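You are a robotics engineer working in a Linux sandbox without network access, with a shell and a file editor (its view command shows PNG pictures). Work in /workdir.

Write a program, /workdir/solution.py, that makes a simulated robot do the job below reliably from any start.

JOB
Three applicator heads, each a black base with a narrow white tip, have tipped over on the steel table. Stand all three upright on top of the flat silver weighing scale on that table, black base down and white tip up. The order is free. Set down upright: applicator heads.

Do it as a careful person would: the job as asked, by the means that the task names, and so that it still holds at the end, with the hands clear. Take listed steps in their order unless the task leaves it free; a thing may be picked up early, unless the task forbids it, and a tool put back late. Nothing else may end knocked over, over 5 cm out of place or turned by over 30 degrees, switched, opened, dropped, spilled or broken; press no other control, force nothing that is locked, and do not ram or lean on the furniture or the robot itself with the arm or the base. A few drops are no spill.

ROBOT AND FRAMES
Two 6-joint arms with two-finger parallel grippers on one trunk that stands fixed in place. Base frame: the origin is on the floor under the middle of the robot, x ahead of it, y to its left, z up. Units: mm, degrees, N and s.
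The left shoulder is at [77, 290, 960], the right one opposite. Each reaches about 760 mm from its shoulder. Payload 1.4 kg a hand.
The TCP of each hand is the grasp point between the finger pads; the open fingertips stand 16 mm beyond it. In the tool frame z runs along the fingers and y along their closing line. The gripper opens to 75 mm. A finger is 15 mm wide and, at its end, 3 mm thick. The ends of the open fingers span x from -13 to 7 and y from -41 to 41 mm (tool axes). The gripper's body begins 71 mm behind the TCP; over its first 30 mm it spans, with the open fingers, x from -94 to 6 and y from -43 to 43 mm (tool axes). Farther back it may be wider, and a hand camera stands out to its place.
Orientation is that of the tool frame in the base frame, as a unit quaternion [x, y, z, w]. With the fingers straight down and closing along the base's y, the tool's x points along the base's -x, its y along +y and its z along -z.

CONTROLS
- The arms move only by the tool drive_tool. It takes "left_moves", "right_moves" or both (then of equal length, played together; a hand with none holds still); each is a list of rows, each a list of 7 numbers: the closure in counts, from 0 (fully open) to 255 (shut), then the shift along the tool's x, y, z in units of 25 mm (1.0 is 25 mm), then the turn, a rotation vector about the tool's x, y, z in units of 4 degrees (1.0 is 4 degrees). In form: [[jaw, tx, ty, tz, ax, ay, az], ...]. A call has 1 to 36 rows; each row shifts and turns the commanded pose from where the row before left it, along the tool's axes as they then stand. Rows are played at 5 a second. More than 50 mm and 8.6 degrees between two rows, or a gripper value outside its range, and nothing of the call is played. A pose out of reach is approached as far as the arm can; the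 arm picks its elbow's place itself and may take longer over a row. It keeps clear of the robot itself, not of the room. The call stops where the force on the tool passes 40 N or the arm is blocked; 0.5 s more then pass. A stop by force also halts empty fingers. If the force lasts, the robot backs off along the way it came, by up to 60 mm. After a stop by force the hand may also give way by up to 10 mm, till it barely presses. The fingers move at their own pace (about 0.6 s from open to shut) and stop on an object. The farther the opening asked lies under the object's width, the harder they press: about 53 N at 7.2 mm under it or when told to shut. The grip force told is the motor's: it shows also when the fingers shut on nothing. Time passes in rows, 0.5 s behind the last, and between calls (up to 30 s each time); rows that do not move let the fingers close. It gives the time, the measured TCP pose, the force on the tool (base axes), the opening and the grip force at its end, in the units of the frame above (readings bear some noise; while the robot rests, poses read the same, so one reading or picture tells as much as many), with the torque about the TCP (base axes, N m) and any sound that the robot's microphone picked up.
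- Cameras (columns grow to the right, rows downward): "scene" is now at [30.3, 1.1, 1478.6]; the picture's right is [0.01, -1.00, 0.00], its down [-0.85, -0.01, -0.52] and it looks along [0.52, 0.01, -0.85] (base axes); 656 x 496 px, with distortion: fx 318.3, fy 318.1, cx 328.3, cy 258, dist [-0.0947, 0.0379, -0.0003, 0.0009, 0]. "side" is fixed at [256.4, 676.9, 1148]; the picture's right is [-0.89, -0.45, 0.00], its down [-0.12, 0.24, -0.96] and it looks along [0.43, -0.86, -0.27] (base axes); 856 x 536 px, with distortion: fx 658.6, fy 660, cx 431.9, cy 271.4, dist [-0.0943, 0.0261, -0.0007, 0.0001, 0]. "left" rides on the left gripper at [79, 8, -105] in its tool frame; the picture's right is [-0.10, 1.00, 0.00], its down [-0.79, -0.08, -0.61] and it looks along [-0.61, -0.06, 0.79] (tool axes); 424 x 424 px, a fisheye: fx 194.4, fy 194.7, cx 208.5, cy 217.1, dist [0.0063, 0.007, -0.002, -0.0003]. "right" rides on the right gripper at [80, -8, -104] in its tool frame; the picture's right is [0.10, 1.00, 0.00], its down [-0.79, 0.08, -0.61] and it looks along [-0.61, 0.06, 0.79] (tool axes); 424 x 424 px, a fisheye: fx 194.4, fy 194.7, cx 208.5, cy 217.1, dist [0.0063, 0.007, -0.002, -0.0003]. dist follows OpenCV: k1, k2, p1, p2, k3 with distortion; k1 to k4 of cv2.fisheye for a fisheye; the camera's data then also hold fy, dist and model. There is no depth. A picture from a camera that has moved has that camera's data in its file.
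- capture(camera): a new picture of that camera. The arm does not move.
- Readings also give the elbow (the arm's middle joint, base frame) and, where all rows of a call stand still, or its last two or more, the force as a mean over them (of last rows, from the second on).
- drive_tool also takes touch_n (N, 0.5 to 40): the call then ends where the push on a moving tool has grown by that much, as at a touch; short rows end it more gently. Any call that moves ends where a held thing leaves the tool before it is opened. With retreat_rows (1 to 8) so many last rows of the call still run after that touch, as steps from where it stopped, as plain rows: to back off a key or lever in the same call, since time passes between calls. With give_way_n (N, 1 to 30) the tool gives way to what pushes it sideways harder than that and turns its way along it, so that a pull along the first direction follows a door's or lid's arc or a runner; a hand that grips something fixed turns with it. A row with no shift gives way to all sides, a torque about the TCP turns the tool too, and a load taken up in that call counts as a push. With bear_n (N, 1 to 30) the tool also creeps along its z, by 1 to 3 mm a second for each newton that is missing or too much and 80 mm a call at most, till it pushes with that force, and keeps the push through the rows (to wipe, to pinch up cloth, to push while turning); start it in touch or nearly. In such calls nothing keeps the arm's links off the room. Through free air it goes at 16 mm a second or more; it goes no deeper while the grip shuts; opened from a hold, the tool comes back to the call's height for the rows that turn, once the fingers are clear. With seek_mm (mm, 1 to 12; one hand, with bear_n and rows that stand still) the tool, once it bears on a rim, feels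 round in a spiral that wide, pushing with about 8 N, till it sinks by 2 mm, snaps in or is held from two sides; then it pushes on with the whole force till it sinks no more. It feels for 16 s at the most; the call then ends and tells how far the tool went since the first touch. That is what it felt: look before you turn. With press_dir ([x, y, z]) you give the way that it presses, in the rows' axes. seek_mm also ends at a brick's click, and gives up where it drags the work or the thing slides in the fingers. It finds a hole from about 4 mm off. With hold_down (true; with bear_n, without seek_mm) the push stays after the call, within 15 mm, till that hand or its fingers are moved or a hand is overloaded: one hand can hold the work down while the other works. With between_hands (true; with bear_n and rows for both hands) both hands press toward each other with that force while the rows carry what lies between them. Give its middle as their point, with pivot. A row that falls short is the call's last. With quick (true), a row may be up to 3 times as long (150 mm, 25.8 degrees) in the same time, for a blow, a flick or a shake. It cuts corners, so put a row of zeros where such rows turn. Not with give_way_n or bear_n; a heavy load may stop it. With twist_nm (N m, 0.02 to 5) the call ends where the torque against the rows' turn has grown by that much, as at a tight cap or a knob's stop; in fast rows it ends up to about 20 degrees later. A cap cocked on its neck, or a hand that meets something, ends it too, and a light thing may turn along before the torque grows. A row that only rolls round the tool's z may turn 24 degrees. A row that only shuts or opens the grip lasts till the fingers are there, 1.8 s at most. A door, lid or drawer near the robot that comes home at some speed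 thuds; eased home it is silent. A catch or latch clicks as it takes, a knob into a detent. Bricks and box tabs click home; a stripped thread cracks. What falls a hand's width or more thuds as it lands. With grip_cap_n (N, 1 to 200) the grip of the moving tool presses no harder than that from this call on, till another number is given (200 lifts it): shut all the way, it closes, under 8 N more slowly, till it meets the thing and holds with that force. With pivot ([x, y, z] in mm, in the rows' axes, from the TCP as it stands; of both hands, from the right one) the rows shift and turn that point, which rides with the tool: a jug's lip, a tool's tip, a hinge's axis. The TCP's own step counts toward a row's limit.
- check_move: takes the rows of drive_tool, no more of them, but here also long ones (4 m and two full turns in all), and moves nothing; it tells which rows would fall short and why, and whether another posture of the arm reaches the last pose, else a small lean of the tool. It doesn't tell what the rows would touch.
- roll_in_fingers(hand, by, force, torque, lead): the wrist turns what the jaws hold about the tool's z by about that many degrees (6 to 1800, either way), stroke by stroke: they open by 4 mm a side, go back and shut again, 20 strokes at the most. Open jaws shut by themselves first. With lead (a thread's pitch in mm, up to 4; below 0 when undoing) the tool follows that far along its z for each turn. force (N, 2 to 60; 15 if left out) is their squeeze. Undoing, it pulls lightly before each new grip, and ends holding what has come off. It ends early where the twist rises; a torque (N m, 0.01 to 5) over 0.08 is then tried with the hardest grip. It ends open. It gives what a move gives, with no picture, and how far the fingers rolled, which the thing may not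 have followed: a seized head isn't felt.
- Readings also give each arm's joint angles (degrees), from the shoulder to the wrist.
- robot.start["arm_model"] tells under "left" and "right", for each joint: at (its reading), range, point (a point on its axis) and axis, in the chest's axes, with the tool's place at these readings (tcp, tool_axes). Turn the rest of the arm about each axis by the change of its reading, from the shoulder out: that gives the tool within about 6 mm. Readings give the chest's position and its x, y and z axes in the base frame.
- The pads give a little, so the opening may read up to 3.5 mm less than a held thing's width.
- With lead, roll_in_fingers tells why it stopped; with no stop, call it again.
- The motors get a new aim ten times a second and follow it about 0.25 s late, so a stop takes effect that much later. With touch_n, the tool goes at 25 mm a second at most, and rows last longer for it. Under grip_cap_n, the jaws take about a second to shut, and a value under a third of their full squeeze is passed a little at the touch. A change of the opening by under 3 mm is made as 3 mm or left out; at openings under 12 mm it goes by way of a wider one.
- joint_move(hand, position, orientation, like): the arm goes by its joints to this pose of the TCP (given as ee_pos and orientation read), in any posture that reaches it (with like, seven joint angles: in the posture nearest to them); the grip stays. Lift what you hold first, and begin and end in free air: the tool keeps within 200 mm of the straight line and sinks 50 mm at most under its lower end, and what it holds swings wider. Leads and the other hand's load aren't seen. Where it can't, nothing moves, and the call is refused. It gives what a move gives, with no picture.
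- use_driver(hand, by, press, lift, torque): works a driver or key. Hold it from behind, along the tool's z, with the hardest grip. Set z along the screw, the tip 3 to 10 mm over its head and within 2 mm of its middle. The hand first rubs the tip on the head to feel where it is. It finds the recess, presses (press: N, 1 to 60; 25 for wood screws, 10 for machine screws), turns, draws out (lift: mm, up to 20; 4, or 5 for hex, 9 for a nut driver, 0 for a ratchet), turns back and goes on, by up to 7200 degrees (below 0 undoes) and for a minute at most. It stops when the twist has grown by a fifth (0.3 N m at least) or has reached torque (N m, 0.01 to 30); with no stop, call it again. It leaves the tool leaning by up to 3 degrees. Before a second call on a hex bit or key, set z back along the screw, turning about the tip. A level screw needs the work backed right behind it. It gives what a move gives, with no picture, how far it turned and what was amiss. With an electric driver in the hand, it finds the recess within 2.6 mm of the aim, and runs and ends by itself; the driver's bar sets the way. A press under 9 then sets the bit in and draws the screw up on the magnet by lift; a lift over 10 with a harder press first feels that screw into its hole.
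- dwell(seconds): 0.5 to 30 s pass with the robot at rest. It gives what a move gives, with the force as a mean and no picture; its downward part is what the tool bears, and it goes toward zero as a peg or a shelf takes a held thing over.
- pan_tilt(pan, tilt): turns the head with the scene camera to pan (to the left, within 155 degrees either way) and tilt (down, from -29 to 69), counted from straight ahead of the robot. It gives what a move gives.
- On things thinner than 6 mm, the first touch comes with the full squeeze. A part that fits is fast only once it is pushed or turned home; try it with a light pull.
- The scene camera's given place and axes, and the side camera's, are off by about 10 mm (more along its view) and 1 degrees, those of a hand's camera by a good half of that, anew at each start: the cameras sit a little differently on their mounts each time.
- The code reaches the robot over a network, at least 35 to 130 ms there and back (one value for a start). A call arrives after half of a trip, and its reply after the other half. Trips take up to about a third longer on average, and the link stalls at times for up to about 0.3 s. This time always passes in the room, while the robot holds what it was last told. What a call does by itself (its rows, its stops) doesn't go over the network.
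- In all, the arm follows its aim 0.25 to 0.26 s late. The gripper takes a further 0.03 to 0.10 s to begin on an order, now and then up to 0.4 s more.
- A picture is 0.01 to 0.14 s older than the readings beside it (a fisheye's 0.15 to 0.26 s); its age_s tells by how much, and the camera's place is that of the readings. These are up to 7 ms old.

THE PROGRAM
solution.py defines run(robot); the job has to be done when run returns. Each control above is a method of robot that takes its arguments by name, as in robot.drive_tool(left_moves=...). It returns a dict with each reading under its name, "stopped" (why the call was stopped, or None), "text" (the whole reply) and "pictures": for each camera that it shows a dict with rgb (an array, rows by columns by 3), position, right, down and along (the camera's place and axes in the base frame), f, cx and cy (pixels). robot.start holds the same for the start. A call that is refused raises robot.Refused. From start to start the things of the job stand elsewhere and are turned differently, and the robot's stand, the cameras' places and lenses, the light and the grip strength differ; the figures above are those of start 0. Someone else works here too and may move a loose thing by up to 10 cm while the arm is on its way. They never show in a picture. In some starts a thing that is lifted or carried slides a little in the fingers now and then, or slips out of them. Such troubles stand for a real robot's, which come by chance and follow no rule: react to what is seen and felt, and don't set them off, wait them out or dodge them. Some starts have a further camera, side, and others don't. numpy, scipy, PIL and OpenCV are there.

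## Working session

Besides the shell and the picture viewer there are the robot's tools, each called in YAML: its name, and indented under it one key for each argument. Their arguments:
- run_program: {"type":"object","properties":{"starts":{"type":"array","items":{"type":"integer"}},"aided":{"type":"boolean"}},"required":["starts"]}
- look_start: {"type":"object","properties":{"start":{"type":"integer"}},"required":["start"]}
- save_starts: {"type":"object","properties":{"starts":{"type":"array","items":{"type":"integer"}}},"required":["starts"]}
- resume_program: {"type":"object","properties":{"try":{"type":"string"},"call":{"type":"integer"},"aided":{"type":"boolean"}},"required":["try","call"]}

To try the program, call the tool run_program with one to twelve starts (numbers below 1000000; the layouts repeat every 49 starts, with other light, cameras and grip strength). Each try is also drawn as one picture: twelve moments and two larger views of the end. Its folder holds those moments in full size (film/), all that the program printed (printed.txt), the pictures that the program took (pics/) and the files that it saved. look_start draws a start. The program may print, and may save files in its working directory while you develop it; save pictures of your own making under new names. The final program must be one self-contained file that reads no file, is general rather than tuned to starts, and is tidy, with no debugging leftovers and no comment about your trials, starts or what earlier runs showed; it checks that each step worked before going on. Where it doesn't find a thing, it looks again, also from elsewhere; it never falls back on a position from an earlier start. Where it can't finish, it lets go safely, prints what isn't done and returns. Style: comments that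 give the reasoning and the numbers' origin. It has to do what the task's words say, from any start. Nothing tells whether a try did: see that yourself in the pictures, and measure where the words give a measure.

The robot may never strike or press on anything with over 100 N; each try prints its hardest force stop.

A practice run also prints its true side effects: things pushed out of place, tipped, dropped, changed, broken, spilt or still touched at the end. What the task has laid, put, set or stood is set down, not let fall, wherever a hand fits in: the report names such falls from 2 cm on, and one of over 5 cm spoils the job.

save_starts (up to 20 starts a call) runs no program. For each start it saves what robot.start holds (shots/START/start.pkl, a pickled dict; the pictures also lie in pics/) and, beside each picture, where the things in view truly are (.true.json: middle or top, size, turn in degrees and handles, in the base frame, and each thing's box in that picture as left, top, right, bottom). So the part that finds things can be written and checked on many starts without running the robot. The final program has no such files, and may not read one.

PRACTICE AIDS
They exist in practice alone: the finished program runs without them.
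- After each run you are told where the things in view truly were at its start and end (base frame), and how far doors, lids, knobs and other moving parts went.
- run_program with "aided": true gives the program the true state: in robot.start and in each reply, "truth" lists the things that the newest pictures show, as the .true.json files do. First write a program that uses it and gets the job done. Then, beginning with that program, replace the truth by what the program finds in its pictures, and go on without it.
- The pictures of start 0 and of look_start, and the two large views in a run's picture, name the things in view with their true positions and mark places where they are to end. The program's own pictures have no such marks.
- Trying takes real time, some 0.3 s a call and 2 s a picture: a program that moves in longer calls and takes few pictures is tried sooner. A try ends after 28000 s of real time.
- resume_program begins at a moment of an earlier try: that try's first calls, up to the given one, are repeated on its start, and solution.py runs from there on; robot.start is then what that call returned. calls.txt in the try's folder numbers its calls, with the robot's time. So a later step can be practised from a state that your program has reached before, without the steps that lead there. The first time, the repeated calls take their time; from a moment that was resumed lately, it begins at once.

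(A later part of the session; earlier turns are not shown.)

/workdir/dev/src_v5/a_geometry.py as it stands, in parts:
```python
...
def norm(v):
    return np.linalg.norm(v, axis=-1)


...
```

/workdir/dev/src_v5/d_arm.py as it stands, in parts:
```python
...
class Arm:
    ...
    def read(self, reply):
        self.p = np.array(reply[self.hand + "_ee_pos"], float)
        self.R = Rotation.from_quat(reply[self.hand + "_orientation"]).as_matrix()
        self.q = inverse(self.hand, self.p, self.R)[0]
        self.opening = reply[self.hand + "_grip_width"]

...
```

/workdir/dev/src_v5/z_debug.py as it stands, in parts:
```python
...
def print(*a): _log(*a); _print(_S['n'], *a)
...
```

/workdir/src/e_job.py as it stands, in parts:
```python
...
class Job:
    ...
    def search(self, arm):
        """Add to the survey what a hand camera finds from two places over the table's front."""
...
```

```bash
cd /workdir; cat src/b_vision.py
```

```text
# -------------------------------------------------------------------- vision

class View:
    """A picture with its camera's lens and pose."""

    def __init__(self, picture):
        self.p = np.array(picture["position"], float)
        u, _, v = np.linalg.svd(np.c_[picture["right"], picture["down"], picture["along"]])
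        self.R = u @ v
        self.f = np.array([picture["f"], picture["fy"]])
        self.c = np.array([picture["cx"], picture["cy"]])
        self.k = picture["dist"]
        self.fisheye = picture["model"] == "fisheye"
        self.rgb = np.ascontiguousarray(picture["rgb"])
        self.grey = cv2.GaussianBlur(self.rgb.astype(np.float32).mean(2), (0, 0), 0.7)
        self.hidden = np.zeros(self.grey.shape, np.uint8)

    def moved(self, R, shift):
        """The same picture with the camera turned by R about the origin, then shifted."""
        view = copy.copy(self)
        view.p, view.R = R @ self.p + shift, R @ self.R
        return view

    def project(self, points):
        X, k = (points - self.p) @ self.R, self.k
        if self.fisheye:
            r = norm(X[..., :2]) + 1e-9
            t = np.arctan2(r, X[..., 2])
            gain = t * np.polyval([k[3], k[2], k[1], k[0], 1], t * t) / r
            return X[..., :2] * gain[..., None] * self.f + self.c
        x, y = X[..., 0] / X[..., 2], X[..., 1] / X[..., 2]
        r2 = x * x + y * y
        gain = np.polyval([k[4], k[1], k[0], 1], r2)
        return np.stack([x * gain + 2 * k[2] * x * y + k[3] * (r2 + 2 * x * x),
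                         y * gain + 2 * k[3] * x * y + k[2] * (r2 + 2 * y * y)], -1) * self.f + self.c

    def sample(self, uv):
        return map_coordinates(self.grey, [uv[..., 1], uv[..., 0]], order=1, mode="nearest")

    def visible(self, uv):
        return map_coordinates(self.hidden, [uv[..., 1], uv[..., 0]], order=0, cval=1) == 0

    def hide(self, points, rim):
        """Mask the convex hull of points, and a rim of so many pixels."""
        hull = cv2.convexHull(np.round(self.project(points)).astype(np.int32))
        cv2.fillConvexPoly(self.hidden, hull, 1)
        cv2.polylines(self.hidden, [hull], True, 1, 2 * rim + 1)

    def hide_hand(self, opening):
        """Mask the fingers and the gripper's body; the view must be in tool axes."""
        root = np.array([(x, opening / 2 + y, -58) for x in (7, -94) for y in (0, 23)])
        for side in (1, -1):
            self.hide(np.vstack([finger_outline(side, opening), root * [1, side, 1]]), 2)
        self.hide(np.c_[tuple(grid([6, -94], [-43, 0, 43], [-58, -150]))], 2)

    def contrast(self, uv, step):
        """Relative rise in brightness across points, from -step to +step."""
        after, before = self.sample(uv + step), self.sample(uv - step)
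        return (after - before) / (after + before + 30)     # 30 keeps noise down in the dark

    def edges(self, uv, normal, polarity, reach):
        """Offset and contrast of the nearest strong edge along each normal.

        Polarity is 1 for brighter outside, -1 for darker and 0 for either.
        """
        s = np.arange(-reach, reach + 0.01, 0.25)
        at = uv[:, None] + s[:, None] * normal[:, None]
        after, before = self.sample(at + normal[:, None]), self.sample(at - normal[:, None])
        rise = np.where(polarity[:, None] == 0, np.abs(after - before), (after - before) * polarity[:, None])
        best = np.argmax(rise * np.exp(-0.5 * (s / reach) ** 2), 1)
        near = np.abs(s - s[best][:, None]) <= 1.3
        peak = (rise * near).max(1)
        weight = (np.maximum(rise - 0.6 * peak[:, None], 0) + 1e-9) * near
        strength = peak / ((after + before)[np.arange(len(uv)), best] + 30)
        return (weight * s).sum(1) / weight.sum(1), strength * self.visible(uv)


def fit_edges(view, x, sigma, outline, pixels, reaches):
    """Gauss-Newton fit of parameters x, with a prior of zero +- sigma, to a picture's edges.

    outline(x) gives model points, normals and polarities; pixels(x, points) projects them.
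    """
    for reach in reaches:
        points, normal, polarity = outline(x)
        uv = pixels(x, points)
        offset, strength = view.edges(uv, normal, polarity, reach)
        # Faint and far-off edges count less; a clear one is good to about 0.6 px.
        weight = np.clip(strength / 0.12, 0, 1) / np.hypot(1, 3 * offset / reach) / 0.6
        J = np.stack([dot(pixels(x + 0.01 * e, points) - uv, normal) / 0.01 * weight
                      for e in np.eye(len(x))], 1)
        x = x + np.linalg.solve(J.T @ J + np.diag(sigma ** -2.0), J.T @ (offset * weight) - x / sigma ** 2)
    return x


def calibrate_mount(view, opening):
    """A hand camera's true pose in tool axes, from the outline of its own fingers.

    The given pose is off by some 5 mm an axis, more than a grip on a head allows.
    """
    points, tangents = [], []
    for side in (1, -1):
        line = finger_outline(side, opening)
        for a, b in zip(line, line[1:]):
            for f in np.linspace(0.15, 0.85, int(min(4, norm(b - a) / 1.5))):
                points.append(a + f * (b - a))
                tangents.append(side * (b - a) / norm(b - a))
    points, tangents = np.array(points), np.array(tangents)
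    along = view.project(points + 0.1 * tangents) - view.project(points)
    normal = np.c_[-along[:, 1], along[:, 0]] / norm(along)[:, None]

    def mounted(x):
        return view.moved(rot(x[3:]), view.p - rot(x[3:]) @ view.p + x[:3])

    shifts = np.c_[tuple(grid(*[np.arange(-18, 18.1, 1.5)] * 3))]
    score = np.clip(view.contrast(view.project(points - shifts[:, None]), 2 * normal), -0.15, 0.15)
    x = fit_edges(view, np.r_[shifts[score.mean(1).argmax()], 0, 0, 0], np.array([6, 6, 6, 0.5, 0.5, 0.5]),
                  lambda x: (points, normal, np.ones(len(points))),
                  lambda x, P: mounted(x).project(P), (4, 3, 2.5, 2, 2))
    return mounted(x)


def head_outline(view, head, spacing):
    """Points of a head's visible outline (own frame), with image normals and polarities."""
    hulls = []
    for part in (RING, NECK, WHITE_TIP):
        uv = view.project(head.place(part))
        order = cv2.convexHull(uv.astype(np.float32), returnPoints=False)[:, 0]
        side = np.roll(uv[order], -1, 0) - uv[order]
        length = norm(side) + 1e-9
        hulls.append((part[order], uv[order], side, length, np.c_[side[:, 1], -side[:, 0]] / length[:, None]))
    shoulder, beyond = head.place(np.array([[0, 0, 16.2], [0, 0, 17.2]]))
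    tip_in_front = dot(view.p - shoulder, beyond - shoulder) > 0
    outline = []
    for k, (points, uv, side, length, normal) in enumerate(hulls):
        ends = np.cumsum(length)
        s = np.arange(spacing / 2, ends[-1], spacing)
        i = np.searchsorted(ends, s)
        f = (1 - (ends[i] - s) / length[i])[:, None]
        outside = uv[i] + f * side[i] + 0.5 * spacing * normal[i]
        in_ring, in_neck, in_tip = (dot(outside[:, None] - h[1], h[4]).max(1) < 0 for h in hulls)
        if k < 2:
            # Black is darker than all else, also than the tip where that comes out behind it.
            keep, polarity = ~(in_ring | in_neck | in_tip & tip_in_front), np.ones(len(s))
        else:
            # In the hand's shadow the tip can be darker than the table, but never than the base.
            on_black = in_ring | in_neck
            keep, polarity = ~on_black | tip_in_front, -1.0 * (on_black | (not view.fisheye))
        at = points[i] + f * (np.roll(points, -1, 0) - points)[i]
        outline.append((at[keep], normal[i][keep], polarity[keep]))
    return [np.concatenate(column) for column in zip(*outline)]


def edge_values(view, uv, normal, polarity, step):
    """How well points lie on edges of the right kind: 1 at best, 0 on a blank."""
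    rise = view.contrast(uv, step * normal)
    # Even a sharp edge between white tip and steel has under half the base's contrast.
    return np.clip(np.where(polarity == 0, np.abs(rise), rise * polarity) / np.where(polarity > 0, 0.3, 0.12), -1, 1)


def likeness(view, uv, normal, polarity, step):
    """Mean edge value of a head's outline, with 60 % of the weight on the black base."""
    seen, black = view.visible(uv), polarity > 0
    value = edge_values(view, uv, normal, polarity, step) * seen
    # A part that is more than 40 % hidden can't earn its full share.
    return sum(share * value[..., part].sum(-1) / np.maximum(seen[..., part].sum(-1), 0.6 * part.sum() + 1e-9)
               for share, part in ((0.6, black), (0.4, ~black)))


def match_head(view, guess, radius, turn, pitch=2.0):
    """Best fit of the head model within radius and +- turn of a guess: (likeness, head).

    A hand camera is near enough to tell the height too, and a pitch of about that many degrees.
    """
    near = view.fisheye
    px_per_mm = view.f[0] / norm(guess.spot - view.p)
    step = max(1.3, 2.8 * px_per_mm)
    span = np.arange(-radius, radius + 0.1, 3.0)
    if near:        # steps along the line of sight hardly show, so they are coarse
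        shifts = np.c_[tuple(grid(np.arange(-48, 49, 12.0), span, span))] @ np.linalg.svd([guess.spot - view.p])[2]
    else:
        shifts = np.c_[tuple(grid(span, span, [0.0]))]
    shifts = shifts[(norm(shifts[:, :2]) <= radius + 1) & (np.abs(shifts[:, 2]) <= 6 + radius / 2)]

    def merit(score, shift, points):
        """Likeness beyond chance (0.3) times the outline's length, so that a base alone doesn't pass
        for a head seen end-on. The handicap for the shift keeps a neighbour from winning by a hair.
        """
        return (score - 0.3 - 0.12 * np.minimum(norm(shift) / 60, 1) ** 2) * len(points)

    def posed(x):
        return Head(guess.spot + x[:3], guess.heading + x[3], guess.rest, tuple(x[4:]))

    def outline(x):
        return head_outline(view, posed(x), max(0.7, 1.3 * px_per_mm))

    def pixels(x, points):
        return view.project(posed(x).place(points))

    starts = []
    for turned in np.arange(-turn, turn + 0.1, 15.0):
        head = posed(np.r_[0, 0, 0, turned, 0, 0])
        points, normal, polarity = head_outline(view, head, max(1.0, 3 * px_per_mm))
        uv = view.project(head.place(points) + shifts[:, None])
        merits = merit(likeness(view, uv, normal, polarity, step), shifts, points)
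        starts.append((merits.max(), np.r_[shifts[merits.argmax()], turned, 0, 0]))
    sigma = np.array([50, 50, 12, 200, pitch, 1] if near else [50, 50, 0.01, 200, 0.01, 0.01])
    fits = []
    for _, x in sorted(starts, key=lambda start: -start[0])[:4]:
        x = fit_edges(view, x, sigma, outline, pixels, (5, 4, 3, 3, 2, 2, 2) if near else (2, 1.5, 1.5, 1.5))
        points, normal, polarity = outline(x)
        score = likeness(view, pixels(x, points), normal, polarity, 1.3)
        fits.append((merit(score, x[:3], points), score, posed(x)))
    return max(fits, key=lambda fit: fit[0])[1:]


def best_rest(view, guesses, radius, turn):
    """Of guesses that rest in different ways, the fit that accounts for most of the picture's edges.

    Likeness alone won't do: a lying head seen end-on fits the base of a standing one.
    """
    def support(fit):
        points, normal, polarity = head_outline(view, fit[1], 1.0)
        uv = view.project(fit[1].place(points))
        chance = np.where(polarity > 0, 0.35, 0.15)     # what a fit finds on things that are no head
        total = ((edge_values(view, uv, normal, polarity, 1.3) - chance) * view.visible(uv)).sum()
        # A flat head can fit the narrow side about as well; one that lies so fits it a fifth better.
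        return total / (1.1 if fit[1].rest == "side" else 1)

    return max((match_head(view, guess, radius, min(turn, 90) if guess.standing else turn) for guess in guesses),
               key=support)


def identify_head(view, spot, radius):
    """The head near a spot, however it rests: (likeness, head). From afar the two ways to lie look alike."""
    rests = RESTS if view.fisheye else ("flat", "base")
    return best_rest(view, [Head(spot, 0.0, rest) for rest in rests], radius, 180)


def corrected(head, found, view, faint):
    """A known head, put right by as much of a new fit as that view can tell."""
    ring, beyond = found.place(np.outer([8, 9], UP))
    ray = (ring - view.p) / norm(ring - view.p)
    if faint:       # the tip is lost in the hand's shadow; the base alone tells direction, but not distance
        change = ring - head.place(8 * UP)
        return head.shifted(change - ray * dot(change, ray))
    if dot(ray, beyond - ring) > 0.87:      # within 30 degrees of end-on, the base hides tip and heading
        found = replace(found, heading=head.heading)
    return found.shifted(ring - found.place(8 * UP))


# The table as seen from above: rows run along x and columns along y.
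CELL = 2.0
MAP_X, MAP_Y = np.arange(340, 960, CELL), np.arange(-520, 560, CELL)
MAP_POINTS = np.stack(np.meshgrid(MAP_X, MAP_Y, [0.0], indexing="ij"), -1)[:, :, 0]


def cells(points):
    """Map cells of points, as (column, row)."""
    return np.round((points[..., 1::-1] - [MAP_Y[0], MAP_X[0]]) / CELL).astype(np.int32)


def disc(radius):
    return cv2.getStructuringElement(cv2.MORPH_ELLIPSE, (2 * int(radius / CELL) + 1,) * 2)


def top_view(view, height):
    """Log brightness of a level plane, so that differences don't depend on the light."""
    return np.log(view.sample(view.project(MAP_POINTS + height * UP)) + 10)


def greenness(view, height):
    uv = view.project(MAP_POINTS + height * UP).astype(np.float32)
    red, green, blue = cv2.split(np.log(cv2.remap(view.rgb, uv, None, cv2.INTER_LINEAR) + np.float32(10)))
    return cv2.blur(green - (red + blue) / 2, (3, 3))


def find_scale(view, centre=(660.0, 30.0), reach=260, heading=None):
    """Best place of the platter within reach of a centre, in a scene picture: (score, scale).

    The platter hardly differs from the steel, so four cues are summed: a rim that is
    brighter than the shade round it, a blank middle, the green display and the dark button.
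    """
    top = top_view(view, SCALE_TOP)
    green = greenness(view, SCALE_TOP)
    green = np.clip((green - cv2.blur(green, (41, 41))) / 0.04, -1, 1)
    steel = np.percentile(top[(MAP_X > 560) & (MAP_X < 820)][:, np.abs(MAP_Y) < 300], 70)
    blank = np.float32(np.abs(top - steel) < 0.4)
    spot = cv2.blur(cv2.morphologyEx(top, cv2.MORPH_BLACKHAT, disc(14)), (7, 7))
    layers = np.dstack([top, blank, green, np.clip(spot / 0.3, 0, 1)])
    length, width = np.round(SCALE_HALF / CELL).astype(int)
    centre, size = np.r_[centre[:2], SCALE_TOP], 2 * (length + 10 + int(reach / CELL))
    beyond = np.hypot(*(np.indices((size, size)) - size / 2)) * CELL > reach

    def at(image, along, across):
        return np.roll(image, (-round(along), -round(across)), (0, 1))

    def search(heading):
        axes = about(2, heading)[:2, :2]
        corner = (centre[:2] - [MAP_X[0], MAP_Y[0]]) / CELL - axes @ [size / 2, size / 2]
        top, blank, green, spot = cv2.split(cv2.warpAffine(
            layers, np.c_[axes[::-1, ::-1], corner[::-1]], (size, size),
            flags=cv2.INTER_LINEAR | cv2.WARP_INVERSE_MAP, borderMode=cv2.BORDER_REPLICATE))
        rim = 0
        for turn, half, side in ((np.asarray, length, width), (np.transpose, width, length)):
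            smooth, clear = cv2.blur(turn(top), (11, 1)), turn(blank)
            step = np.tanh((at(smooth, -2, 0) - at(smooth, 2, 0)) / 0.06)
            for s in (1, -1):       # each side without its round corners
                line = cv2.blur(s * step * at(clear, -3 * s, 0), (2 * side - 17, 1))
                rim = rim + turn(at(line, s * half, 0)) / 4
        score = (0.55 * rim + 0.15 * cv2.blur(blank, (2 * width - 5, 2 * length - 5))
                 + 0.15 * at(cv2.blur(green, (23, 9)), BUTTON[0] / CELL, 0) + 0.15 * at(spot, *BUTTON / CELL))
        score[beyond] = -1
        cell = np.array(np.unravel_index(score.argmax(), score.shape)) - size / 2
        return score.max(), Scale(centre + np.r_[axes @ cell * CELL, 0], heading)

    def best(headings):
        return max(map(search, headings), key=lambda found: found[0])

    if heading is None:
        heading = best(np.arange(0, 360, 4.0))[1].heading
    return best(heading + np.arange(-3, 3.1))


def find_front_edge(view):
    """x of the table's front edge, where the green of the floor, mirrored in its apron, ends."""
    green = np.median(greenness(view, TABLE)[:, np.abs(MAP_Y) < 400], axis=1)
    green = (green - np.median(green[(MAP_X > 640) & (MAP_X < 800)])) * (MAP_X < 640)
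    return MAP_X[np.flatnonzero(green > 0.4 * green.max())[-1]] + 3 * CELL    # the edge is rounded


def find_heads(view, scale, edge):
    """Fit the model at each small dark patch on the table that isn't masked; the best fits come first."""
    dark = cv2.morphologyEx(top_view(view, TABLE + 10), cv2.MORPH_BLACKHAT, disc(22))
    dark *= view.visible(view.project(MAP_POINTS + (TABLE + 10) * UP))
    dark = cv2.GaussianBlur(dark, (0, 0), 2) * ((MAP_X > edge - 30) & (MAP_X < edge + BACK_ROW))[:, None]
    peaks = np.argwhere((dark == cv2.dilate(dark, disc(12))) & (dark > 0.4))
    fits = []
    for i, j in sorted(peaks, key=lambda ij: -dark[tuple(ij)])[:20]:
        ray = MAP_POINTS[i, j] + (TABLE + 10) * UP - view.p
        on_scale, on_table = (view.p + ray * (floor + 10 - view.p[2]) / ray[2] - 10 * UP
                              for floor in (SCALE_TOP, TABLE))
        spot = on_scale if scale.inset(on_scale) > 0 else on_table
        score, head = identify_head(view, spot, 21)
        if abs(head.spot[2] - spot[2]) < 45:    # a hand's unknown tilt makes up to 35 mm at this range
            if view.fisheye:
                head.spot[2] = SCALE_TOP if scale.inset(head.spot) > 0 else TABLE
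            fits.append((score, head))
    heads = []
    for score, head in sorted(fits, key=lambda fit: -fit[0]):
        # Heads score over 0.8; the button and dark corners under 0.65, or close by up to 0.78.
        if score > (0.78 if view.fisheye else 0.7) and head.is_apart(heads, 25):
            heads.append(head)
    return heads


def footprint(points):
    """Map mask of the convex hull of points."""
    mask = np.zeros(MAP_POINTS.shape[:2], np.uint8)
    return cv2.fillConvexPoly(mask, cv2.convexHull(cells(points)), 1)


def find_clutter(view, scale, edge, heads):
    """Map mask of whatever else lies on the table: bare steel has no edges."""
    top = cv2.GaussianBlur(top_view(view, TABLE + 7), (0, 0), 1.2)
    busy = (np.hypot(*np.gradient(top)) > 0.03) & (np.abs(MAP_Y) < 450)
    busy[(MAP_X < edge + 16) | (MAP_X > edge + BACK_ROW)] = False
    for points in [scale.corners()] + [head.place(HEAD_POINTS) for head in heads]:
        smear = view.p + (points - view.p) * (TABLE + 7 - view.p[2]) / (points[:, 2:] - view.p[2])
        busy &= cv2.dilate(footprint(np.vstack([points, smear])), disc(22)) == 0
    clutter = np.zeros(busy.shape, np.uint8)
    for patch in cv2.findContours(busy.astype(np.uint8), cv2.RETR_EXTERNAL, cv2.CHAIN_APPROX_SIMPLE)[0]:
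        if cv2.contourArea(patch) > 40:
            cv2.fillConvexPoly(clutter, cv2.convexHull(patch), 1)
    return clutter > 0


@dataclass
class Survey:
    """The table as the scene camera sees it, which is 10 to 35 mm off as a whole."""
    view: View
    scale: Scale
    edge: float
    clutter: np.ndarray
    heads: list
    done: list      # those of the heads that a hand camera has seen standing on the platter
```

```bash
cd /workdir; cat src/c_plan.py; cat dev/brief.sh; ls; ls tries 2>/dev/null | tail -20
```

```text
# ------------------------------------------------------------------ planning

class Ground:
    """Heights of all that is on the table, widened by a margin, in one arm's frame."""

    def __init__(self, survey, offset, margin, without=None):
        z = np.where(MAP_POINTS[..., 0] > survey.edge - 15, TABLE, 0).astype(np.float32)
        z[survey.clutter] = TABLE + 20          # the things within reach are flatter than this
        z[MAP_X > survey.edge + BACK_ROW] = TABLE + 100
        z[footprint(survey.scale.corners()) > 0] = SCALE_TOP
        button = survey.scale.place(BUTTON + 16 * level(np.arange(0, 360, 30))[:, :2])
        z[footprint(button) > 0] = SCALE_TOP + 15       # 3 mm high, but it must not be touched
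        for head in survey.heads:
            if head is not without:
                points = head.place(HEAD_POINTS)
                z = np.maximum(z, footprint(points) * np.float32(points[:, 2].max()))
        self.z, self.offset = cv2.dilate(z, disc(margin)), offset

    def gap(self, points):
        points = points - self.offset
        column, row = np.moveaxis(np.clip(cells(points), 0, [len(MAP_Y) - 1, len(MAP_X) - 1]), -1, 0)
        return points[..., 2] - self.z[row, column]

    def clearance(self, p, R, points, sway=0.07):
        """Least gap under points that ride with the tool.

        The hand may be tilted by 4 degrees (0.07) more than is known, so parts far
        from the fingertips need a gap of their own.
        """
        lever = np.maximum(norm(points[:, ::2] - [0, 16]) - 30, 0)
        return (self.gap(p[..., None, :] + points @ np.swapaxes(R, -1, -2)) - sway * lever).min(-1)


@dataclass
class Grip:
    """A pose of the hand at a head, in level axes that have x along the head's heading."""
    p: np.ndarray
    R: np.ndarray
    opening: float
    cost: float = 0.0

    def pose(self, head):
        """Open fingers' closing line follows the head's lean; the tilt stays, as the reach depends on it."""
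        lean, closing = np.array([-head.lean[1], head.lean[0], 0]) * (self.opening > 0), self.R[:, 1]
        turn = about(2, head.heading) @ rot(lean - dot(lean, closing) * closing)
        lift = 5 * (head.rest == "side")    # the ring's middle is that much higher than when flat
        return head.spot + turn @ self.p + lift * UP, turn @ self.R

    def load(self, head):
        return Load(head, *self.pose(head))


@dataclass
class Load:
    """A head in the fingers, as it lay before a hand at this pose."""
    head: Head
    p: np.ndarray
    R: np.ndarray

    def points(self, points=HEAD_POINTS[::8]):
        """Points of the head's own frame in tool axes."""
        return (self.head.place(points) - self.p) @ self.R

    def upright(self):
        """The tool's tilt at which the head stands plumb."""
        axis = self.points(UP) - self.points(0 * UP)
        return np.degrees(np.arctan2(-axis[0], -axis[2]))


def width_grip(turn, tilt, along, cost, lift=0.0, opening=56):
    """Across the base: the pads' middle line crosses the base's widest level at along."""
    R = tool(turn, tilt)
    height = lift - min((R @ TIP_STRAIGHT)[2], (R @ TIP_FIN)[2])
    slide = (9 - height) / R[2, 2]
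    p = along * level(0) - slide * R[:, 2]
    return Grip(np.r_[p[:2], height], R, opening, cost)


def length_grip(turn, tilt):
    """End to end. The tip's end is 3.4 mm over the table, so its finger goes 6 degrees lower."""
    R = about(1, 6) @ tool(turn, tilt)
    short = 7 - tilt / 14       # the middle of what a tilted pad offers at that height
    p = -short * level(turn) + 2.7 * UP - R @ TIP_STRAIGHT
    return Grip(p, R, 60, 6 + (tilt / 13) ** 2)


# To stand a head up, the tilts at taking and at setting down must add up to about 99
# degrees. The fins' roots allow 35 for the first. Along -12 the pads cover the ring
# but end 1 mm short of the base's face, so that the base, and not a finger, lands first.
STAND_GRIPS = [width_grip(skew, -tilt, -12, abs(skew) + 35 - tilt + (56 - opening) / 3, opening=opening)
               for opening in (56, 48) for tilt in (35, 32) for skew in (0, 4, -4, 8, -8)]
UPRIGHT_GRIPS = [width_grip(turn + skew, tilt, 0, abs(skew) + 0.1 * abs(tilt - 50), lift=3)
                 for turn in (0, 180) for skew in (0, 10, -10, 20, -20) for tilt in (50, 45, 35, 20)]
FETCH_GRIPS = ([width_grip(turn + skew, tilt, -14, 0.4 * abs(skew) + 0.05 * abs(tilt))
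                for turn in (0, 180) for skew in (0, 10, -10) for tilt in (-25, -10, 5, 20, 30, 40)]
               + [length_grip(turn, tilt) for turn in (90, -90) for tilt in (0, 10, 15, 20, 25, 30, 34)])


class Planner:
    """Finds the hand poses for one arm that are in reach and clear of all else.

    A closer look shifts a head by some millimetres, so plans leave that much to spare
    in reach, joint range and room. A snug planner, the last resort, leaves next to none.
    """

    def __init__(self, hand, survey, offset, without=None, snug=False):
        self.hand, self.survey, self.offset, self.snug = hand, survey, offset, snug
        self.tight, self.wide = (Ground(survey, offset, margin, without) for margin in (2 if snug else 6, 16))
        self.table = TABLE + offset[2]
        self.edge = survey.edge + offset[0]

    def strain(self, p, R, hand=None, stretch=False):
        """A cost that rises near the arm's limits and is infinite beyond them."""
        q, span = inverse(hand or self.hand, p, R)
        room = np.minimum(q - JOINT_MIN, JOINT_MAX - q).min(-1)
        cost = 0.25 * np.maximum(span - 470, 0) + 0.6 * np.maximum(18 - room, 0)
        spare = np.minimum(MAX_SPAN - span, 1.5 * room)
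        return np.where(spare > (3 if stretch or self.snug else 9), cost, np.inf)

    def cost(self, p, R, points, sway=0.07, **limits):
        """Strain of poses, plus a cost for close quarters; infinite where something is hit."""
        cost = self.strain(p, R, **limits)
        ok = np.isfinite(cost)
        for ground, penalty in ((self.tight, np.inf), (self.wide, 5)):
            cost[ok] += np.where(ground.clearance(p[ok], R[ok], points, sway) < -1, penalty, 0)
        return cost

    def grip_cost(self, grip, spots, headings):
        p, R = grip.pose(Head(np.atleast_2d(spots), np.atleast_1d(headings)))
        # Over the table's rounded edge a fingertip sinks below the top, and catches as it shuts.
        inside = (p + 16 * R[..., 2] - grip.opening / 2 * np.abs(R[..., 1]))[:, 0] - self.edge
        return (grip.cost + self.cost(p, R, hand_points(grip.opening)) + np.maximum(20 - inside, 0)
                + np.where((inside > 6) | self.snug, 0, np.inf))

    def stand(self, head):
        """The best grip from which a head can be set upright, or None."""
        grips = UPRIGHT_GRIPS if head.standing else STAND_GRIPS
        costs = [self.grip_cost(grip, head.spot, head.heading)[0] for grip in grips]
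        return (grips[np.argmin(costs)],) if np.isfinite(min(costs)) else None

    def fetch(self, head, held_by=None):
        """A grip, and another place and heading on the table at which the head can be stood up.

        Failing that, one from which a second grip can take it to such a place.
        """
        taking = [(self.grip_cost(grip, head.spot, head.heading)[0], grip) for grip in FETCH_GRIPS]
        taking = [(0, held_by)] if held_by else [(cost, grip) for cost, grip in taking if np.isfinite(cost)]
        if head.standing or not taking:
            return None
        axes = (self.edge + np.arange(28, 150, 11.0), SIDE[self.hand] * np.arange(-40, 420, 12.0),
                np.arange(0, 360, 7.5))
        x, y, headings = grid(*axes)
        spots = np.c_[x, y, np.full(len(x), self.table)]
        outline = Head(np.zeros(3), -90.0).place(HEAD_POINTS[::16])
        lying = spots[:, None] + outline @ about(2, -90 - headings)
        lodging = np.where(self.wide.gap(lying).min(1) > -2, 0, np.inf)
        lodging += 0.3 * np.maximum(self.edge + 75 - x, 0)      # what slips by the edge may fall off
        lodging[(norm(spots - head.spot) < 20) & (np.abs(wrap(headings - head.heading)) < 20)] = np.inf

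        def costs(grip, wanted):
            cost, ok = np.full(len(x), np.inf), np.isfinite(wanted)
            cost[ok] = self.grip_cost(grip, spots[ok], headings[ok])
            return cost

        def best_move(onward):
            # A head lands up to a grid step off its goal, so the neighbours should do as well.
            stuck = uniform_filter(np.isinf(onward).reshape([len(axis) for axis in axes]) * 1.0, 3,
                                   mode=("nearest", "nearest", "wrap")).ravel()
            value = onward + 25 * stuck + lodging + 0.02 * norm(spots - head.spot)
            value[np.argsort(value)[1500:]] = np.inf
            totals = np.array([cost + value + 0.5 * (costs(grip, value) - grip.cost) for cost, grip in taking])
            k, i = np.unravel_index(totals.argmin(), totals.shape)
            return (taking[k][1], Head(spots[i], headings[i])) if np.isfinite(totals[k, i]) else None

        standing = costs(STAND_GRIPS[0], lodging)
        plan = best_move(standing)
        if not plan:
            plan = best_move(np.min([costs(grip, lodging) + (costs(grip, standing) + standing + lodging).min()
                                     for grip in FETCH_GRIPS], 0))
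        return plan

    def drag(self, head):
        """A pose for the shut fingers on top of a head, and the way to draw it in; or None.

        Rolled on its side, the hand can lean far enough to reach 100 mm beyond a good pinch.
        The fingertip passes the head's crest by 14 mm, so that it hooks the far slope.
        """
        front = max(self.edge + 60, 565)        # every grip reaches this far
        inset, start = self.survey.scale.inset, head.spot - self.offset
        veers = [0, 12, -12, 24, -24] + [50, -50, 80, -80] * self.snug      # sideways, to free a hemmed-in head
        lifts = [0] + [12] * int(self.snug and abs(inset(start)) < 28)      # one may be propped on the platter's rim
        turn, tilt, roll, veer, end, lift = grid(np.arange(-60, 61, 10), [42, 48, 54, 57, 60, 63, 66], [85, -85],
                                                 veers, front + np.array([-12, 0, 25]), lifts)
        azimuth = bearing(self.hand, head.spot) + turn
        back = -level(azimuth + veer)
        length = np.clip((head.spot[0] - end) / np.maximum(-back[:, 0], 0.3), 35 + 2 * lift, 200)
        if inset(start) > 0:        # a head that has toppled on the platter stays on it
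            steps = np.arange(0, 200, 5.0)[:, None]
            room = (steps * (inset(start + steps[..., None] * back) > 28)).max(0)
            length = np.where(lift, length, np.minimum(length, room))
        way = length[:, None] * back
        R = tool(azimuth, tilt, roll)
        # Were the fingertip to slide off, it would come down 10 mm lower.
        past, drop = (8, 3) if self.snug else (14, 10)
        p = head.spot - 5 * level(head.heading) - past * back + np.outer(13 + lift, UP) - R @ [0, 0, 16]
        cost = (0.4 * tilt + 0.25 * np.abs(veer) + 0.05 * np.abs(wrap(2 * (azimuth - head.heading + 90)))
                + 0.03 * length + 0.1 * np.abs(head.spot[0] + way[:, 0] - front) + 3 * lift
                + 3 * (dot(R[..., 0], level(head.heading)) > 0))     # the straight edge belongs at the base
        cost[(length < (20 if self.snug else 45)) | (head.spot[0] + way[:, 0] < self.edge + 40)] = np.inf
        outline, hand_cost = Head(head.spot, head.heading).place(HEAD_POINTS[::8]), np.zeros(len(cost))
        for f in np.linspace(0, 1, 7):
            ok = np.isfinite(cost + hand_cost)
            here = self.cost(p[ok] + f * way[ok] - drop * UP, R[ok], hand_points(0), stretch=True)
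            blocked = (self.tight.gap(outline + f * way[ok, None]).min(1) < -2) & (f * length[ok] > 3 * lift[ok])
            hand_cost[ok] = np.maximum(hand_cost[ok], np.where(blocked, np.inf, here))
        # Fingers must fit round it afterwards.
        halo = head.spot + 32 * level(np.arange(0, 360, 30))
        cost += hand_cost + 10 * (self.wide.gap(halo + way[:, None]).min(1) < -2)
        i, undo = cost.argmin(), about(2, -head.heading)
        return (Grip(undo @ (p[i] - head.spot), undo @ R[i], 0), way[i]) if np.isfinite(cost[i]) else None

    def stands(self, hand, load):
        """For each spot on the platter the best pose that sets a held head upright there."""
        scale = self.survey.scale
        local = np.c_[tuple(grid(np.arange(-80, 81, 10.0), np.arange(-55, 56, 10.0)))]
        spots = scale.place(local[norm(local - BUTTON) > 48]) + self.offset
        i, turn, lean = grid(np.arange(len(spots)), [0, 15, -15, 30, -30], [3, 6, 9, 12])
        lean = lean - 6 * load.head.standing
        azimuth = bearing(hand, spots[i]) + turn
        R = tool(azimuth, load.upright() - lean)
        held = load.points(np.vstack([np.zeros(3), RING[::2]]))
        p = spots[i] - R @ held[0]
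        p[:, 2] = spots[i, 2] - (R[:, 2] @ held.T).min(1)
        inset = scale.inset(spots[i] - self.offset)
        # The hand's tilt isn't measured here, so the camera keeps more room under it.
        cost = (self.cost(p, R, np.vstack([hand_points(50)[::-2], held[::4]]), 0.11, hand=hand)
                + 0.7 * np.abs(lean) + 0.06 * np.abs(turn) + np.maximum(55 - inset, 0) ** 2 / 30
                + 6 * (scale.local(spots[i] - self.offset)[:, 0] > 55))      # leave the display free
        best = cost.reshape(len(spots), -1).argmin(1) + np.arange(len(spots)) * (len(i) // len(spots))
        best = best[np.isfinite(cost[best])]
        return cost[best], spots[i[best]], azimuth[best], p[best], R[best]

    def set_up(self, load, later_hands):
        """Where to stand this head so that the hands which follow have room too.

        Returns the spot and the hand's pose, or None.
        """
        mine = self.stands(self.hand, load)
        if not len(mine[0]):
            return None
        later = [self.stands(hand, STAND_GRIPS[0].load(Head(np.zeros(3), 0.0))) for hand in later_hands]
        options = [mine] + [option for option in later if len(option[0])]
        index = np.ix_(*[np.arange(len(option[0])) for option in options])

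        def crowding(standing, spots, azimuths):
            """Cost of a head that stands near the fingers' way to a spot (they span +-30 mm)."""
            ahead, aside = dot(standing - spots, level(azimuths)), dot(standing - spots, level(azimuths + 90))
            room = np.hypot(np.maximum(ahead - 8, 0), np.maximum(np.abs(aside) - np.clip(30 - ahead / 3, 30, 50), 0))
            return np.maximum(55 - room, 0) ** 2 / 30 + 200 * (room < 26)

        total = 0
        for j, (cost, spots, azimuths, _, _) in enumerate(options):
            before = [other.spot + self.offset for other in self.survey.done]
            before += [options[k][1][index[k]] for k in range(j)]
            total = total + cost[index[j]] + sum(crowding(at, spots[index[j]], azimuths[index[j]]) for at in before)
        best = np.unravel_index(total.argmin(), total.shape)[0]
        return [mine[column][best] for column in (1, 3, 4)]


#!/bin/sh
# brief.sh RUNPREFIX : one line of moves per try
for d in /workdir/runs/$1*; do
  printf "%s: " $(basename $d)
  grep -E '\] (STAND|FETCH|DRAG|Setback|All three|Not done)|SOUND|touch ' $d/log.txt | sed -E 's/^\[ *([0-9]+) +[0-9]+\] +//; s/^STAND (.).* w([0-9]+).*tilt([0-9]+) cost([0-9]+)/S\1/; s/^FETCH (.)[a-z]* w([0-9]+)[^ ]* tilt([0-9]+).*/F\1\2t\3/; s/^DRAG (.).* tilt([0-9]+).*/D\1\2/; s/^touch True.* \[? *(-?[0-9]+)\.[0-9 ]*\]/(\1)/; s/^All three.*/OK/; s/^Setback: (.*)/<\1>/' | tr '\n' ' '
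  echo
done
__pycache__
dev
pics
runs
shots
solution.py
src
start0
```

```bash
cd /workdir; cp -r src dev/src_v6; python3 - <<'E'
import re,glob,numpy as np
errs=[]
for d in sorted(glob.glob('runs/01[6-9]*')+glob.glob('runs/02[2-9]*')):
    try: L=open(d+'/log.txt').read().split('\n')
    except: continue
    ctx=''
    for i,l in enumerate(L):
        m=re.search(r'\] (STAND|FETCH|DRAG|SURVEY)',l)
        if m: ctx=m.group(1)
        m=re.search(r'err \[([^\]]*)\] \[([^\]]*)\].* D(\d+)',l)
        if m:
            e=np.array(m.group(1).split(),float); r=np.array(m.group(2).split(),float)
            errs.append((np.linalg.norm(e),d[5:],ctx,e,r,int(m.group(3)),l[:12]))
errs.sort(key=lambda x:-x[0])
print(len(errs))
for e in errs[:45]: print(round(e[0]),*e[1:])
E
```

```text
11614
75 017_start71353 FETCH [74.9  4.6  4.1] [  1.1 -17.9   0.2] 511 [ 91   169] 
61 029_start50022 DRAG [26.4 24.7 49.6] [ 5.  -9.3  1.7] 481 [ 99   196] 
61 029_start50022 DRAG [25.3 18.3 52.6] [ 4.3 -8.9  1. ] 493 [ 93   187] 
53 029_start50022 DRAG [16.4 22.5 44.9] [ 3.4 -6.4  1.9] 481 [ 95   190] 
52 029_start50022 DRAG [-17.7 -12.5 -47.6] [-4.1  6.3  0.1] 478 [103   204] 
52 029_start50022 DRAG [13.9 19.8 45.7] [ 4.4 -5.4  1.4] 491 [ 97   193] 
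40 029_start50022 DRAG [15.2 -0.7 36.7] [ 0.6 -4.9 -1.1] 471 [ 91   184] 
37 018_start149993 FETCH [37.1 -3.3 -0.8] [-1.  -8.5 -0.3] 498 [141   272] 
34 028_start50015 FETCH [33.9  4.1 -2. ] [ 1.1 -7.4 -0.2] 508 [116   214] 
34 018_start248832 FETCH [ 32.4 -10.    1.3] [ -3.7 -10.1  -0.4] 512 [191   371] 
33 029_start50022 DRAG [-20.7  -6.8 -24.6] [-1.1  5.8  0.5] 457 [109   222] 
32 023_start410884 FETCH [31.2 -4.5 -6.3] [-0.9 -6.5  0.1] 503 [173   328] 
31 028_start50008 FETCH [29.3  7.   7.2] [ 1.9 -8.3 -0.1] 513 [ 73   133] 
30 028_start149993 DRAG [14.8 12.2 22.6] [ 2.8 -4.3  0.9] 429 [ 60   115] 
29 024_start409070 FETCH [29.4  0.5 -1.1] [ 0.3 -6.6  0.3] 510 [ 97   172] 
26 023_start407256 DRAG [13.7  2.4 21.5] [ 1.5 -4.  -0.4] 305 [ 93   174] 
26 025_start300074 FETCH [24.2  2.   8.1] [ 0.8 -9.9 -0. ] 511 [169   327] 
25 028_start149993 DRAG [ 7.   2.5 24.2] [ 1.6 -2.  -0.1] 503 [ 59   111] 
24 029_start50022 SURVEY [ -4.3   0.5 -23.4] [-0.   2.9 -0.2] 494 [106   217] 
24 029_start262147 DRAG [12.9  6.  18.9] [ 1.3 -3.8  0.6] 365 [176   336] 
24 029_start217645 DRAG [ 8.9  4.1 21.5] [ 1.4 -4.   0.3] 348 [ 60   114] 
23 025_start300074 FETCH [23.2  0.1 -1. ] [ 0.5 -5.8  0. ] 511 [156   309] 
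23 028_start217645 DRAG [11.8  2.3 19.6] [ 1.2 -3.5  0. ] 433 [ 57   106] 
23 018_start248832 DRAG [11.1  3.7 19.7] [ 1.7 -3.5 -0.2] 324 [ 70   141] 
23 018_start262147 DRAG [11.7  3.3 19.2] [ 1.8 -3.5 -0.5] 324 [ 68   127] 
22 022_start248832 DRAG [11.5  2.9 19.1] [ 1.8 -3.8 -0.3] 326 [ 67   126] 
22 025_start409070 DRAG [ 4.2  6.7 21. ] [ 2.6 -2.4  0.8] 482 [292   635] 
22 025_start409070 DRAG [ 4.6  6.2 20.5] [ 2.2 -2.4  0.2] 469 [344   769] 
22 027_start399989 DRAG [10.4  2.8 18.9] [ 1.1 -3.1 -0.1] 449 [ 57   107] 
22 018_start104729 DRAG [13.3  2.4 16.9] [ 1.6 -3.7 -0.7] 327 [ 66   126] 
22 022_start300100 DRAG [10.1  2.7 18.8] [ 1.5 -3.7 -0.4] 299 [ 65   118] 
21 028_start399989 DRAG [11.9 -7.2 16.2] [-2.2 -3.3 -0.3] 395 [ 72   146] 
21 025_start409070 DRAG [ 3.4  6.3 19.8] [ 2.4 -2.1  0.6] 491 [240   500] 
21 023_start407256 DRAG [ 7.5  2.9 19.3] [ 0.9 -2.8 -0. ] 449 [ 92   168] 
21 029_start262147 DRAG [ 8.9  4.3 18.2] [ 1.2 -2.8  0.2] 416 [175   333] 
21 025_start409070 DRAG [ 5.5  6.7 18.7] [ 2.  -2.2  0.5] 479 [416   964] 
21 025_start409070 DRAG [ 4.9  8.3 18.2] [ 2.1 -2.   0.4] 472 [365   826] 
21 017_start70492 FETCH [20.1 -4.4 -0.8] [-0.9 -4.8  0.1] 508 [161   292] 
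20 017_start70369 DRAG [11.5  1.2 16.9] [ 1.5 -3.4 -0.7] 325 [ 68   135] 
20 028_start409070 DRAG [ 1.8 -5.7 19.5] [-1.5 -1.6 -0. ] 497 [114   260] 
20 029_start50043 DRAG [ 9.2  4.2 17.6] [ 1.3 -2.9 -0.1] 460 [102   196] 
20 028_start409070 DRAG [ 0.2 -7.6 18.8] [-1.9 -2.  -0.8] 498 [115   262] 
20 029_start262147 DRAG [ 9.   2.6 17.8] [ 1.4 -3.3 -0.4] 324 [107   214] 
20 028_start409070 DRAG [10.8  3.6 16.2] [ 0.6 -3.4  0.5] 326 [ 79   179] 
20 027_start399989 DRAG [12.   2.6 15.3] [ 1.4 -3.5 -0.7] 366 [ 58   111] 
```

```bash
cd /workdir; grep -n -B8 -A4 '^\[ 91   169\]' runs/017_start71353/log.txt | cut -c1-200 | head -30; echo; grep -n -B8 -A4 '^\[173   328\]' runs/023_start410884/log.txt | cut -c1-200 | head -24; echo;  grep -n -B8 -A4 '^\[116   214\]' runs/028_start50015/log.txt | cut -c1-200 | head -24
```

```text
112-[ 83   157]      err [ 0.7 -0.7 -1. ] [-0.2  0.3  0. ] at [ 524.6 -209.6  835.3] D491 w30.4 F [-0.8  0.3  1.9]
113-[ 84   158]      err [-1.7 -0.4  1.2] [-0.2  0.4  0.1] at [ 522.2 -209.3  827.5] D487 w30.4 F [ 4.7 -0.1 -0.7]
114-[ 85   160]      err [-0.9  0.7 -0.1] [ 0.3  0.2 -0.1] at [ 523.  -208.2  822.2] D486 w30.4 F [-0.3  0.4  1.2]
115-[ 86   161]      err [-0.8  0.6 -0.2] [ 0.3  0.2 -0.1] at [ 523.1 -208.3  818.1] D485 w30.4 F [2.7 0.7 3. ]
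116-[ 87   162]      err [-1.1  0.7  3.4] [ 0.3  0.2 -0.1] at [ 522.8 -208.2  817.7] D485 w30.4 F [-5.8 -0.6  1.4]
117-[ 88   164]      err [-0.4  0.7  7.2] [ 0.3  0.1 -0.1] at [ 523.5 -208.2  817.5] D485 w30.4 F [ 0.6 -0.3  4. ]
118-[ 89   165]    touch True [-0.4  1.3  2.7]
119-[ 90   166]    grip 50 -> 50.2
120:[ 91   169]      err [74.9  4.6  4.1] [  1.1 -17.9   0.2] at [ 604.4 -217.   894.1] D511 w50.2 F [-12.9   0.8  -4.1]
121-[ 92   176]      err [-1.8  2.3 -0.5] [0.1 0.2 0.1] at [ 298.2 -427.7  969.5] D328 w0.0 F [ 2.6 -1.1  1.8]
122-[ 93   176]    scale () 0.94 [612.  72.] 171
123-[ 93   176] SURVEY edge 486.0 ['[654.9  34.9 818. ] h38 STANDING DONE', '[625.5 213.9 800. ] h-85', '[ 514.  -159.1  800. ] h111'] 
124-[ 94   181]      err [-2.3  0.  -1.6] [-0.2  0.2 -0.1] at [ 467.  -269.3  878.5] D383 w0.0 F [-3.7 -0.7  0. ]

244-[165   315]      err [-0.3 -0.4  0.6] [-0.   0.1  0.1] at [535.8 265.8 832.7] D481 w30.6 F [-7.3  1.2 -0.3]
245-[166   317]      err [ 1.2 -0.1  1.9] [ 0.2 -0.2  0. ] at [537.3 266.1 830. ] D481 w30.6 F [ 1.  -0.9  2.1]
246-[167   318]      err [0.8 0.4 1.3] [ 0.2 -0.2  0. ] at [536.9 266.6 825.4] D479 w30.6 F [0.2 0.6 1.7]
247-[168   319]      err [-0.4  0.9  1. ] [0.2 0.1 0.2] at [535.7 267.1 821.1] D479 w30.6 F [-4.2 -0.7  0.2]
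248-[169   321]      err [ 0.4 -0.   3.8] [ 0.1 -0.1 -0.1] at [536.5 266.2 819.9] D478 w30.6 F [-0.5  0.9  2.5]
249-[170   322]      err [1.1 0.3 7.6] [ 0.  -0.4 -0.2] at [537.2 266.5 819.7] D478 w30.6 F [ 6.  -1.4  4.7]
250-[171   323]    touch True [ 0.1  0.5 -1.4]
251-[172   325]    grip 51 -> 50.4
252:[173   328]      err [31.2 -4.5 -6.3] [-0.9 -6.5  0.1] at [565.8 251.7 888.4] D503 w50.6 F [ 7.2 -0.8 -0.2]
253-[174   332]      err [-4.6 -3.4  2.9] [-0.5  0.5  0.2] at [295.4 426.6 972.9] D330 w0.0 F [3.3 0.9 0.9]
254-[175   332]    scale () 0.95 [601.5  -6.3] -174
255-[175   332] SURVEY edge 492.0 ['[609.1  18.7 818. ] h9 STANDING DONE', '[572.4 -33.6 818. ] h23 STANDING DONE', '[537.1 293.2 800. ] h93'] 
256-[176   337]      err [-5.6 -0.1  0.7] [-0.1  0.2  0.3] at [474.7 379.7 889.2] D401 w0.0 F [-4.7 -0.1 -0.7]

153-[108   201]      err [-0.4 -0.6 -1.3] [-0.1  0.3  0. ] at [ 529.6 -211.7  828.3] D485 w30.6 F [-3.3 -1.   0.8]
154-[109   202]      err [ 0.5 -0.4  0.4] [0.1 0.2 0. ] at [ 530.5 -211.5  826. ] D485 w30.6 F [1.7 0.  0.9]
155-[110   203]      err [ 0.4 -0.1 -0.3] [0.1 0.1 0.1] at [ 530.4 -211.2  821.3] D484 w30.6 F [-0.2 -0.2  1.5]
156-[111   205]      err [-0.2  0.2 -0.5] [-0.1  0.2 -0.4] at [ 529.8 -210.9  817.1] D483 w30.6 F [-0.2  0.   1.2]
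157-[112   206]      err [-0.1  0.5  3.2] [-0.2  0.1 -0.2] at [ 529.9 -210.6  816.8] D482 w30.6 F [-4.5 -1.1  2.4]
158-[113   207]      err [0.5 0.4 7.2] [-0.1  0.  -0.1] at [ 530.5 -210.7  816.8] D483 w30.6 F [-0.2 -0.6  4.7]
159-[114   208]    touch True [-0.2 -0.5 -1.4]
160-[115   211]    grip 51 -> 50.6
161:[116   214]      err [33.9  4.1 -2. ] [ 1.1 -7.4 -0.2] at [ 568.4 -217.   889.8] D508 w50.6 F [-7.3  0.  -1. ]
162-[117   220]      err [ 0.8 -0.9  3.4] [-0.6 -0.7  0.2] at [ 300.8 -430.9  973.4] D330 w0.0 F [ 3.  -1.7  1. ]
163-[118   220]    scale () 0.98 [625.6  23.8] -93
164-[118   220] SURVEY edge 492.0 ['[ 525.7 -192.8  800. ] h123', '[ 706.4 -129.5  800. ] h-88', '[632.8 191.  800. ] h-88'] 
165-[119   226]      err [-5.3 -0.8 -2.7] [ 0.3  0.3 -0.1] at [ 456.1 -279.   880.3] D374 w0.0 F [-3.1 -0.9 -0.1]
```

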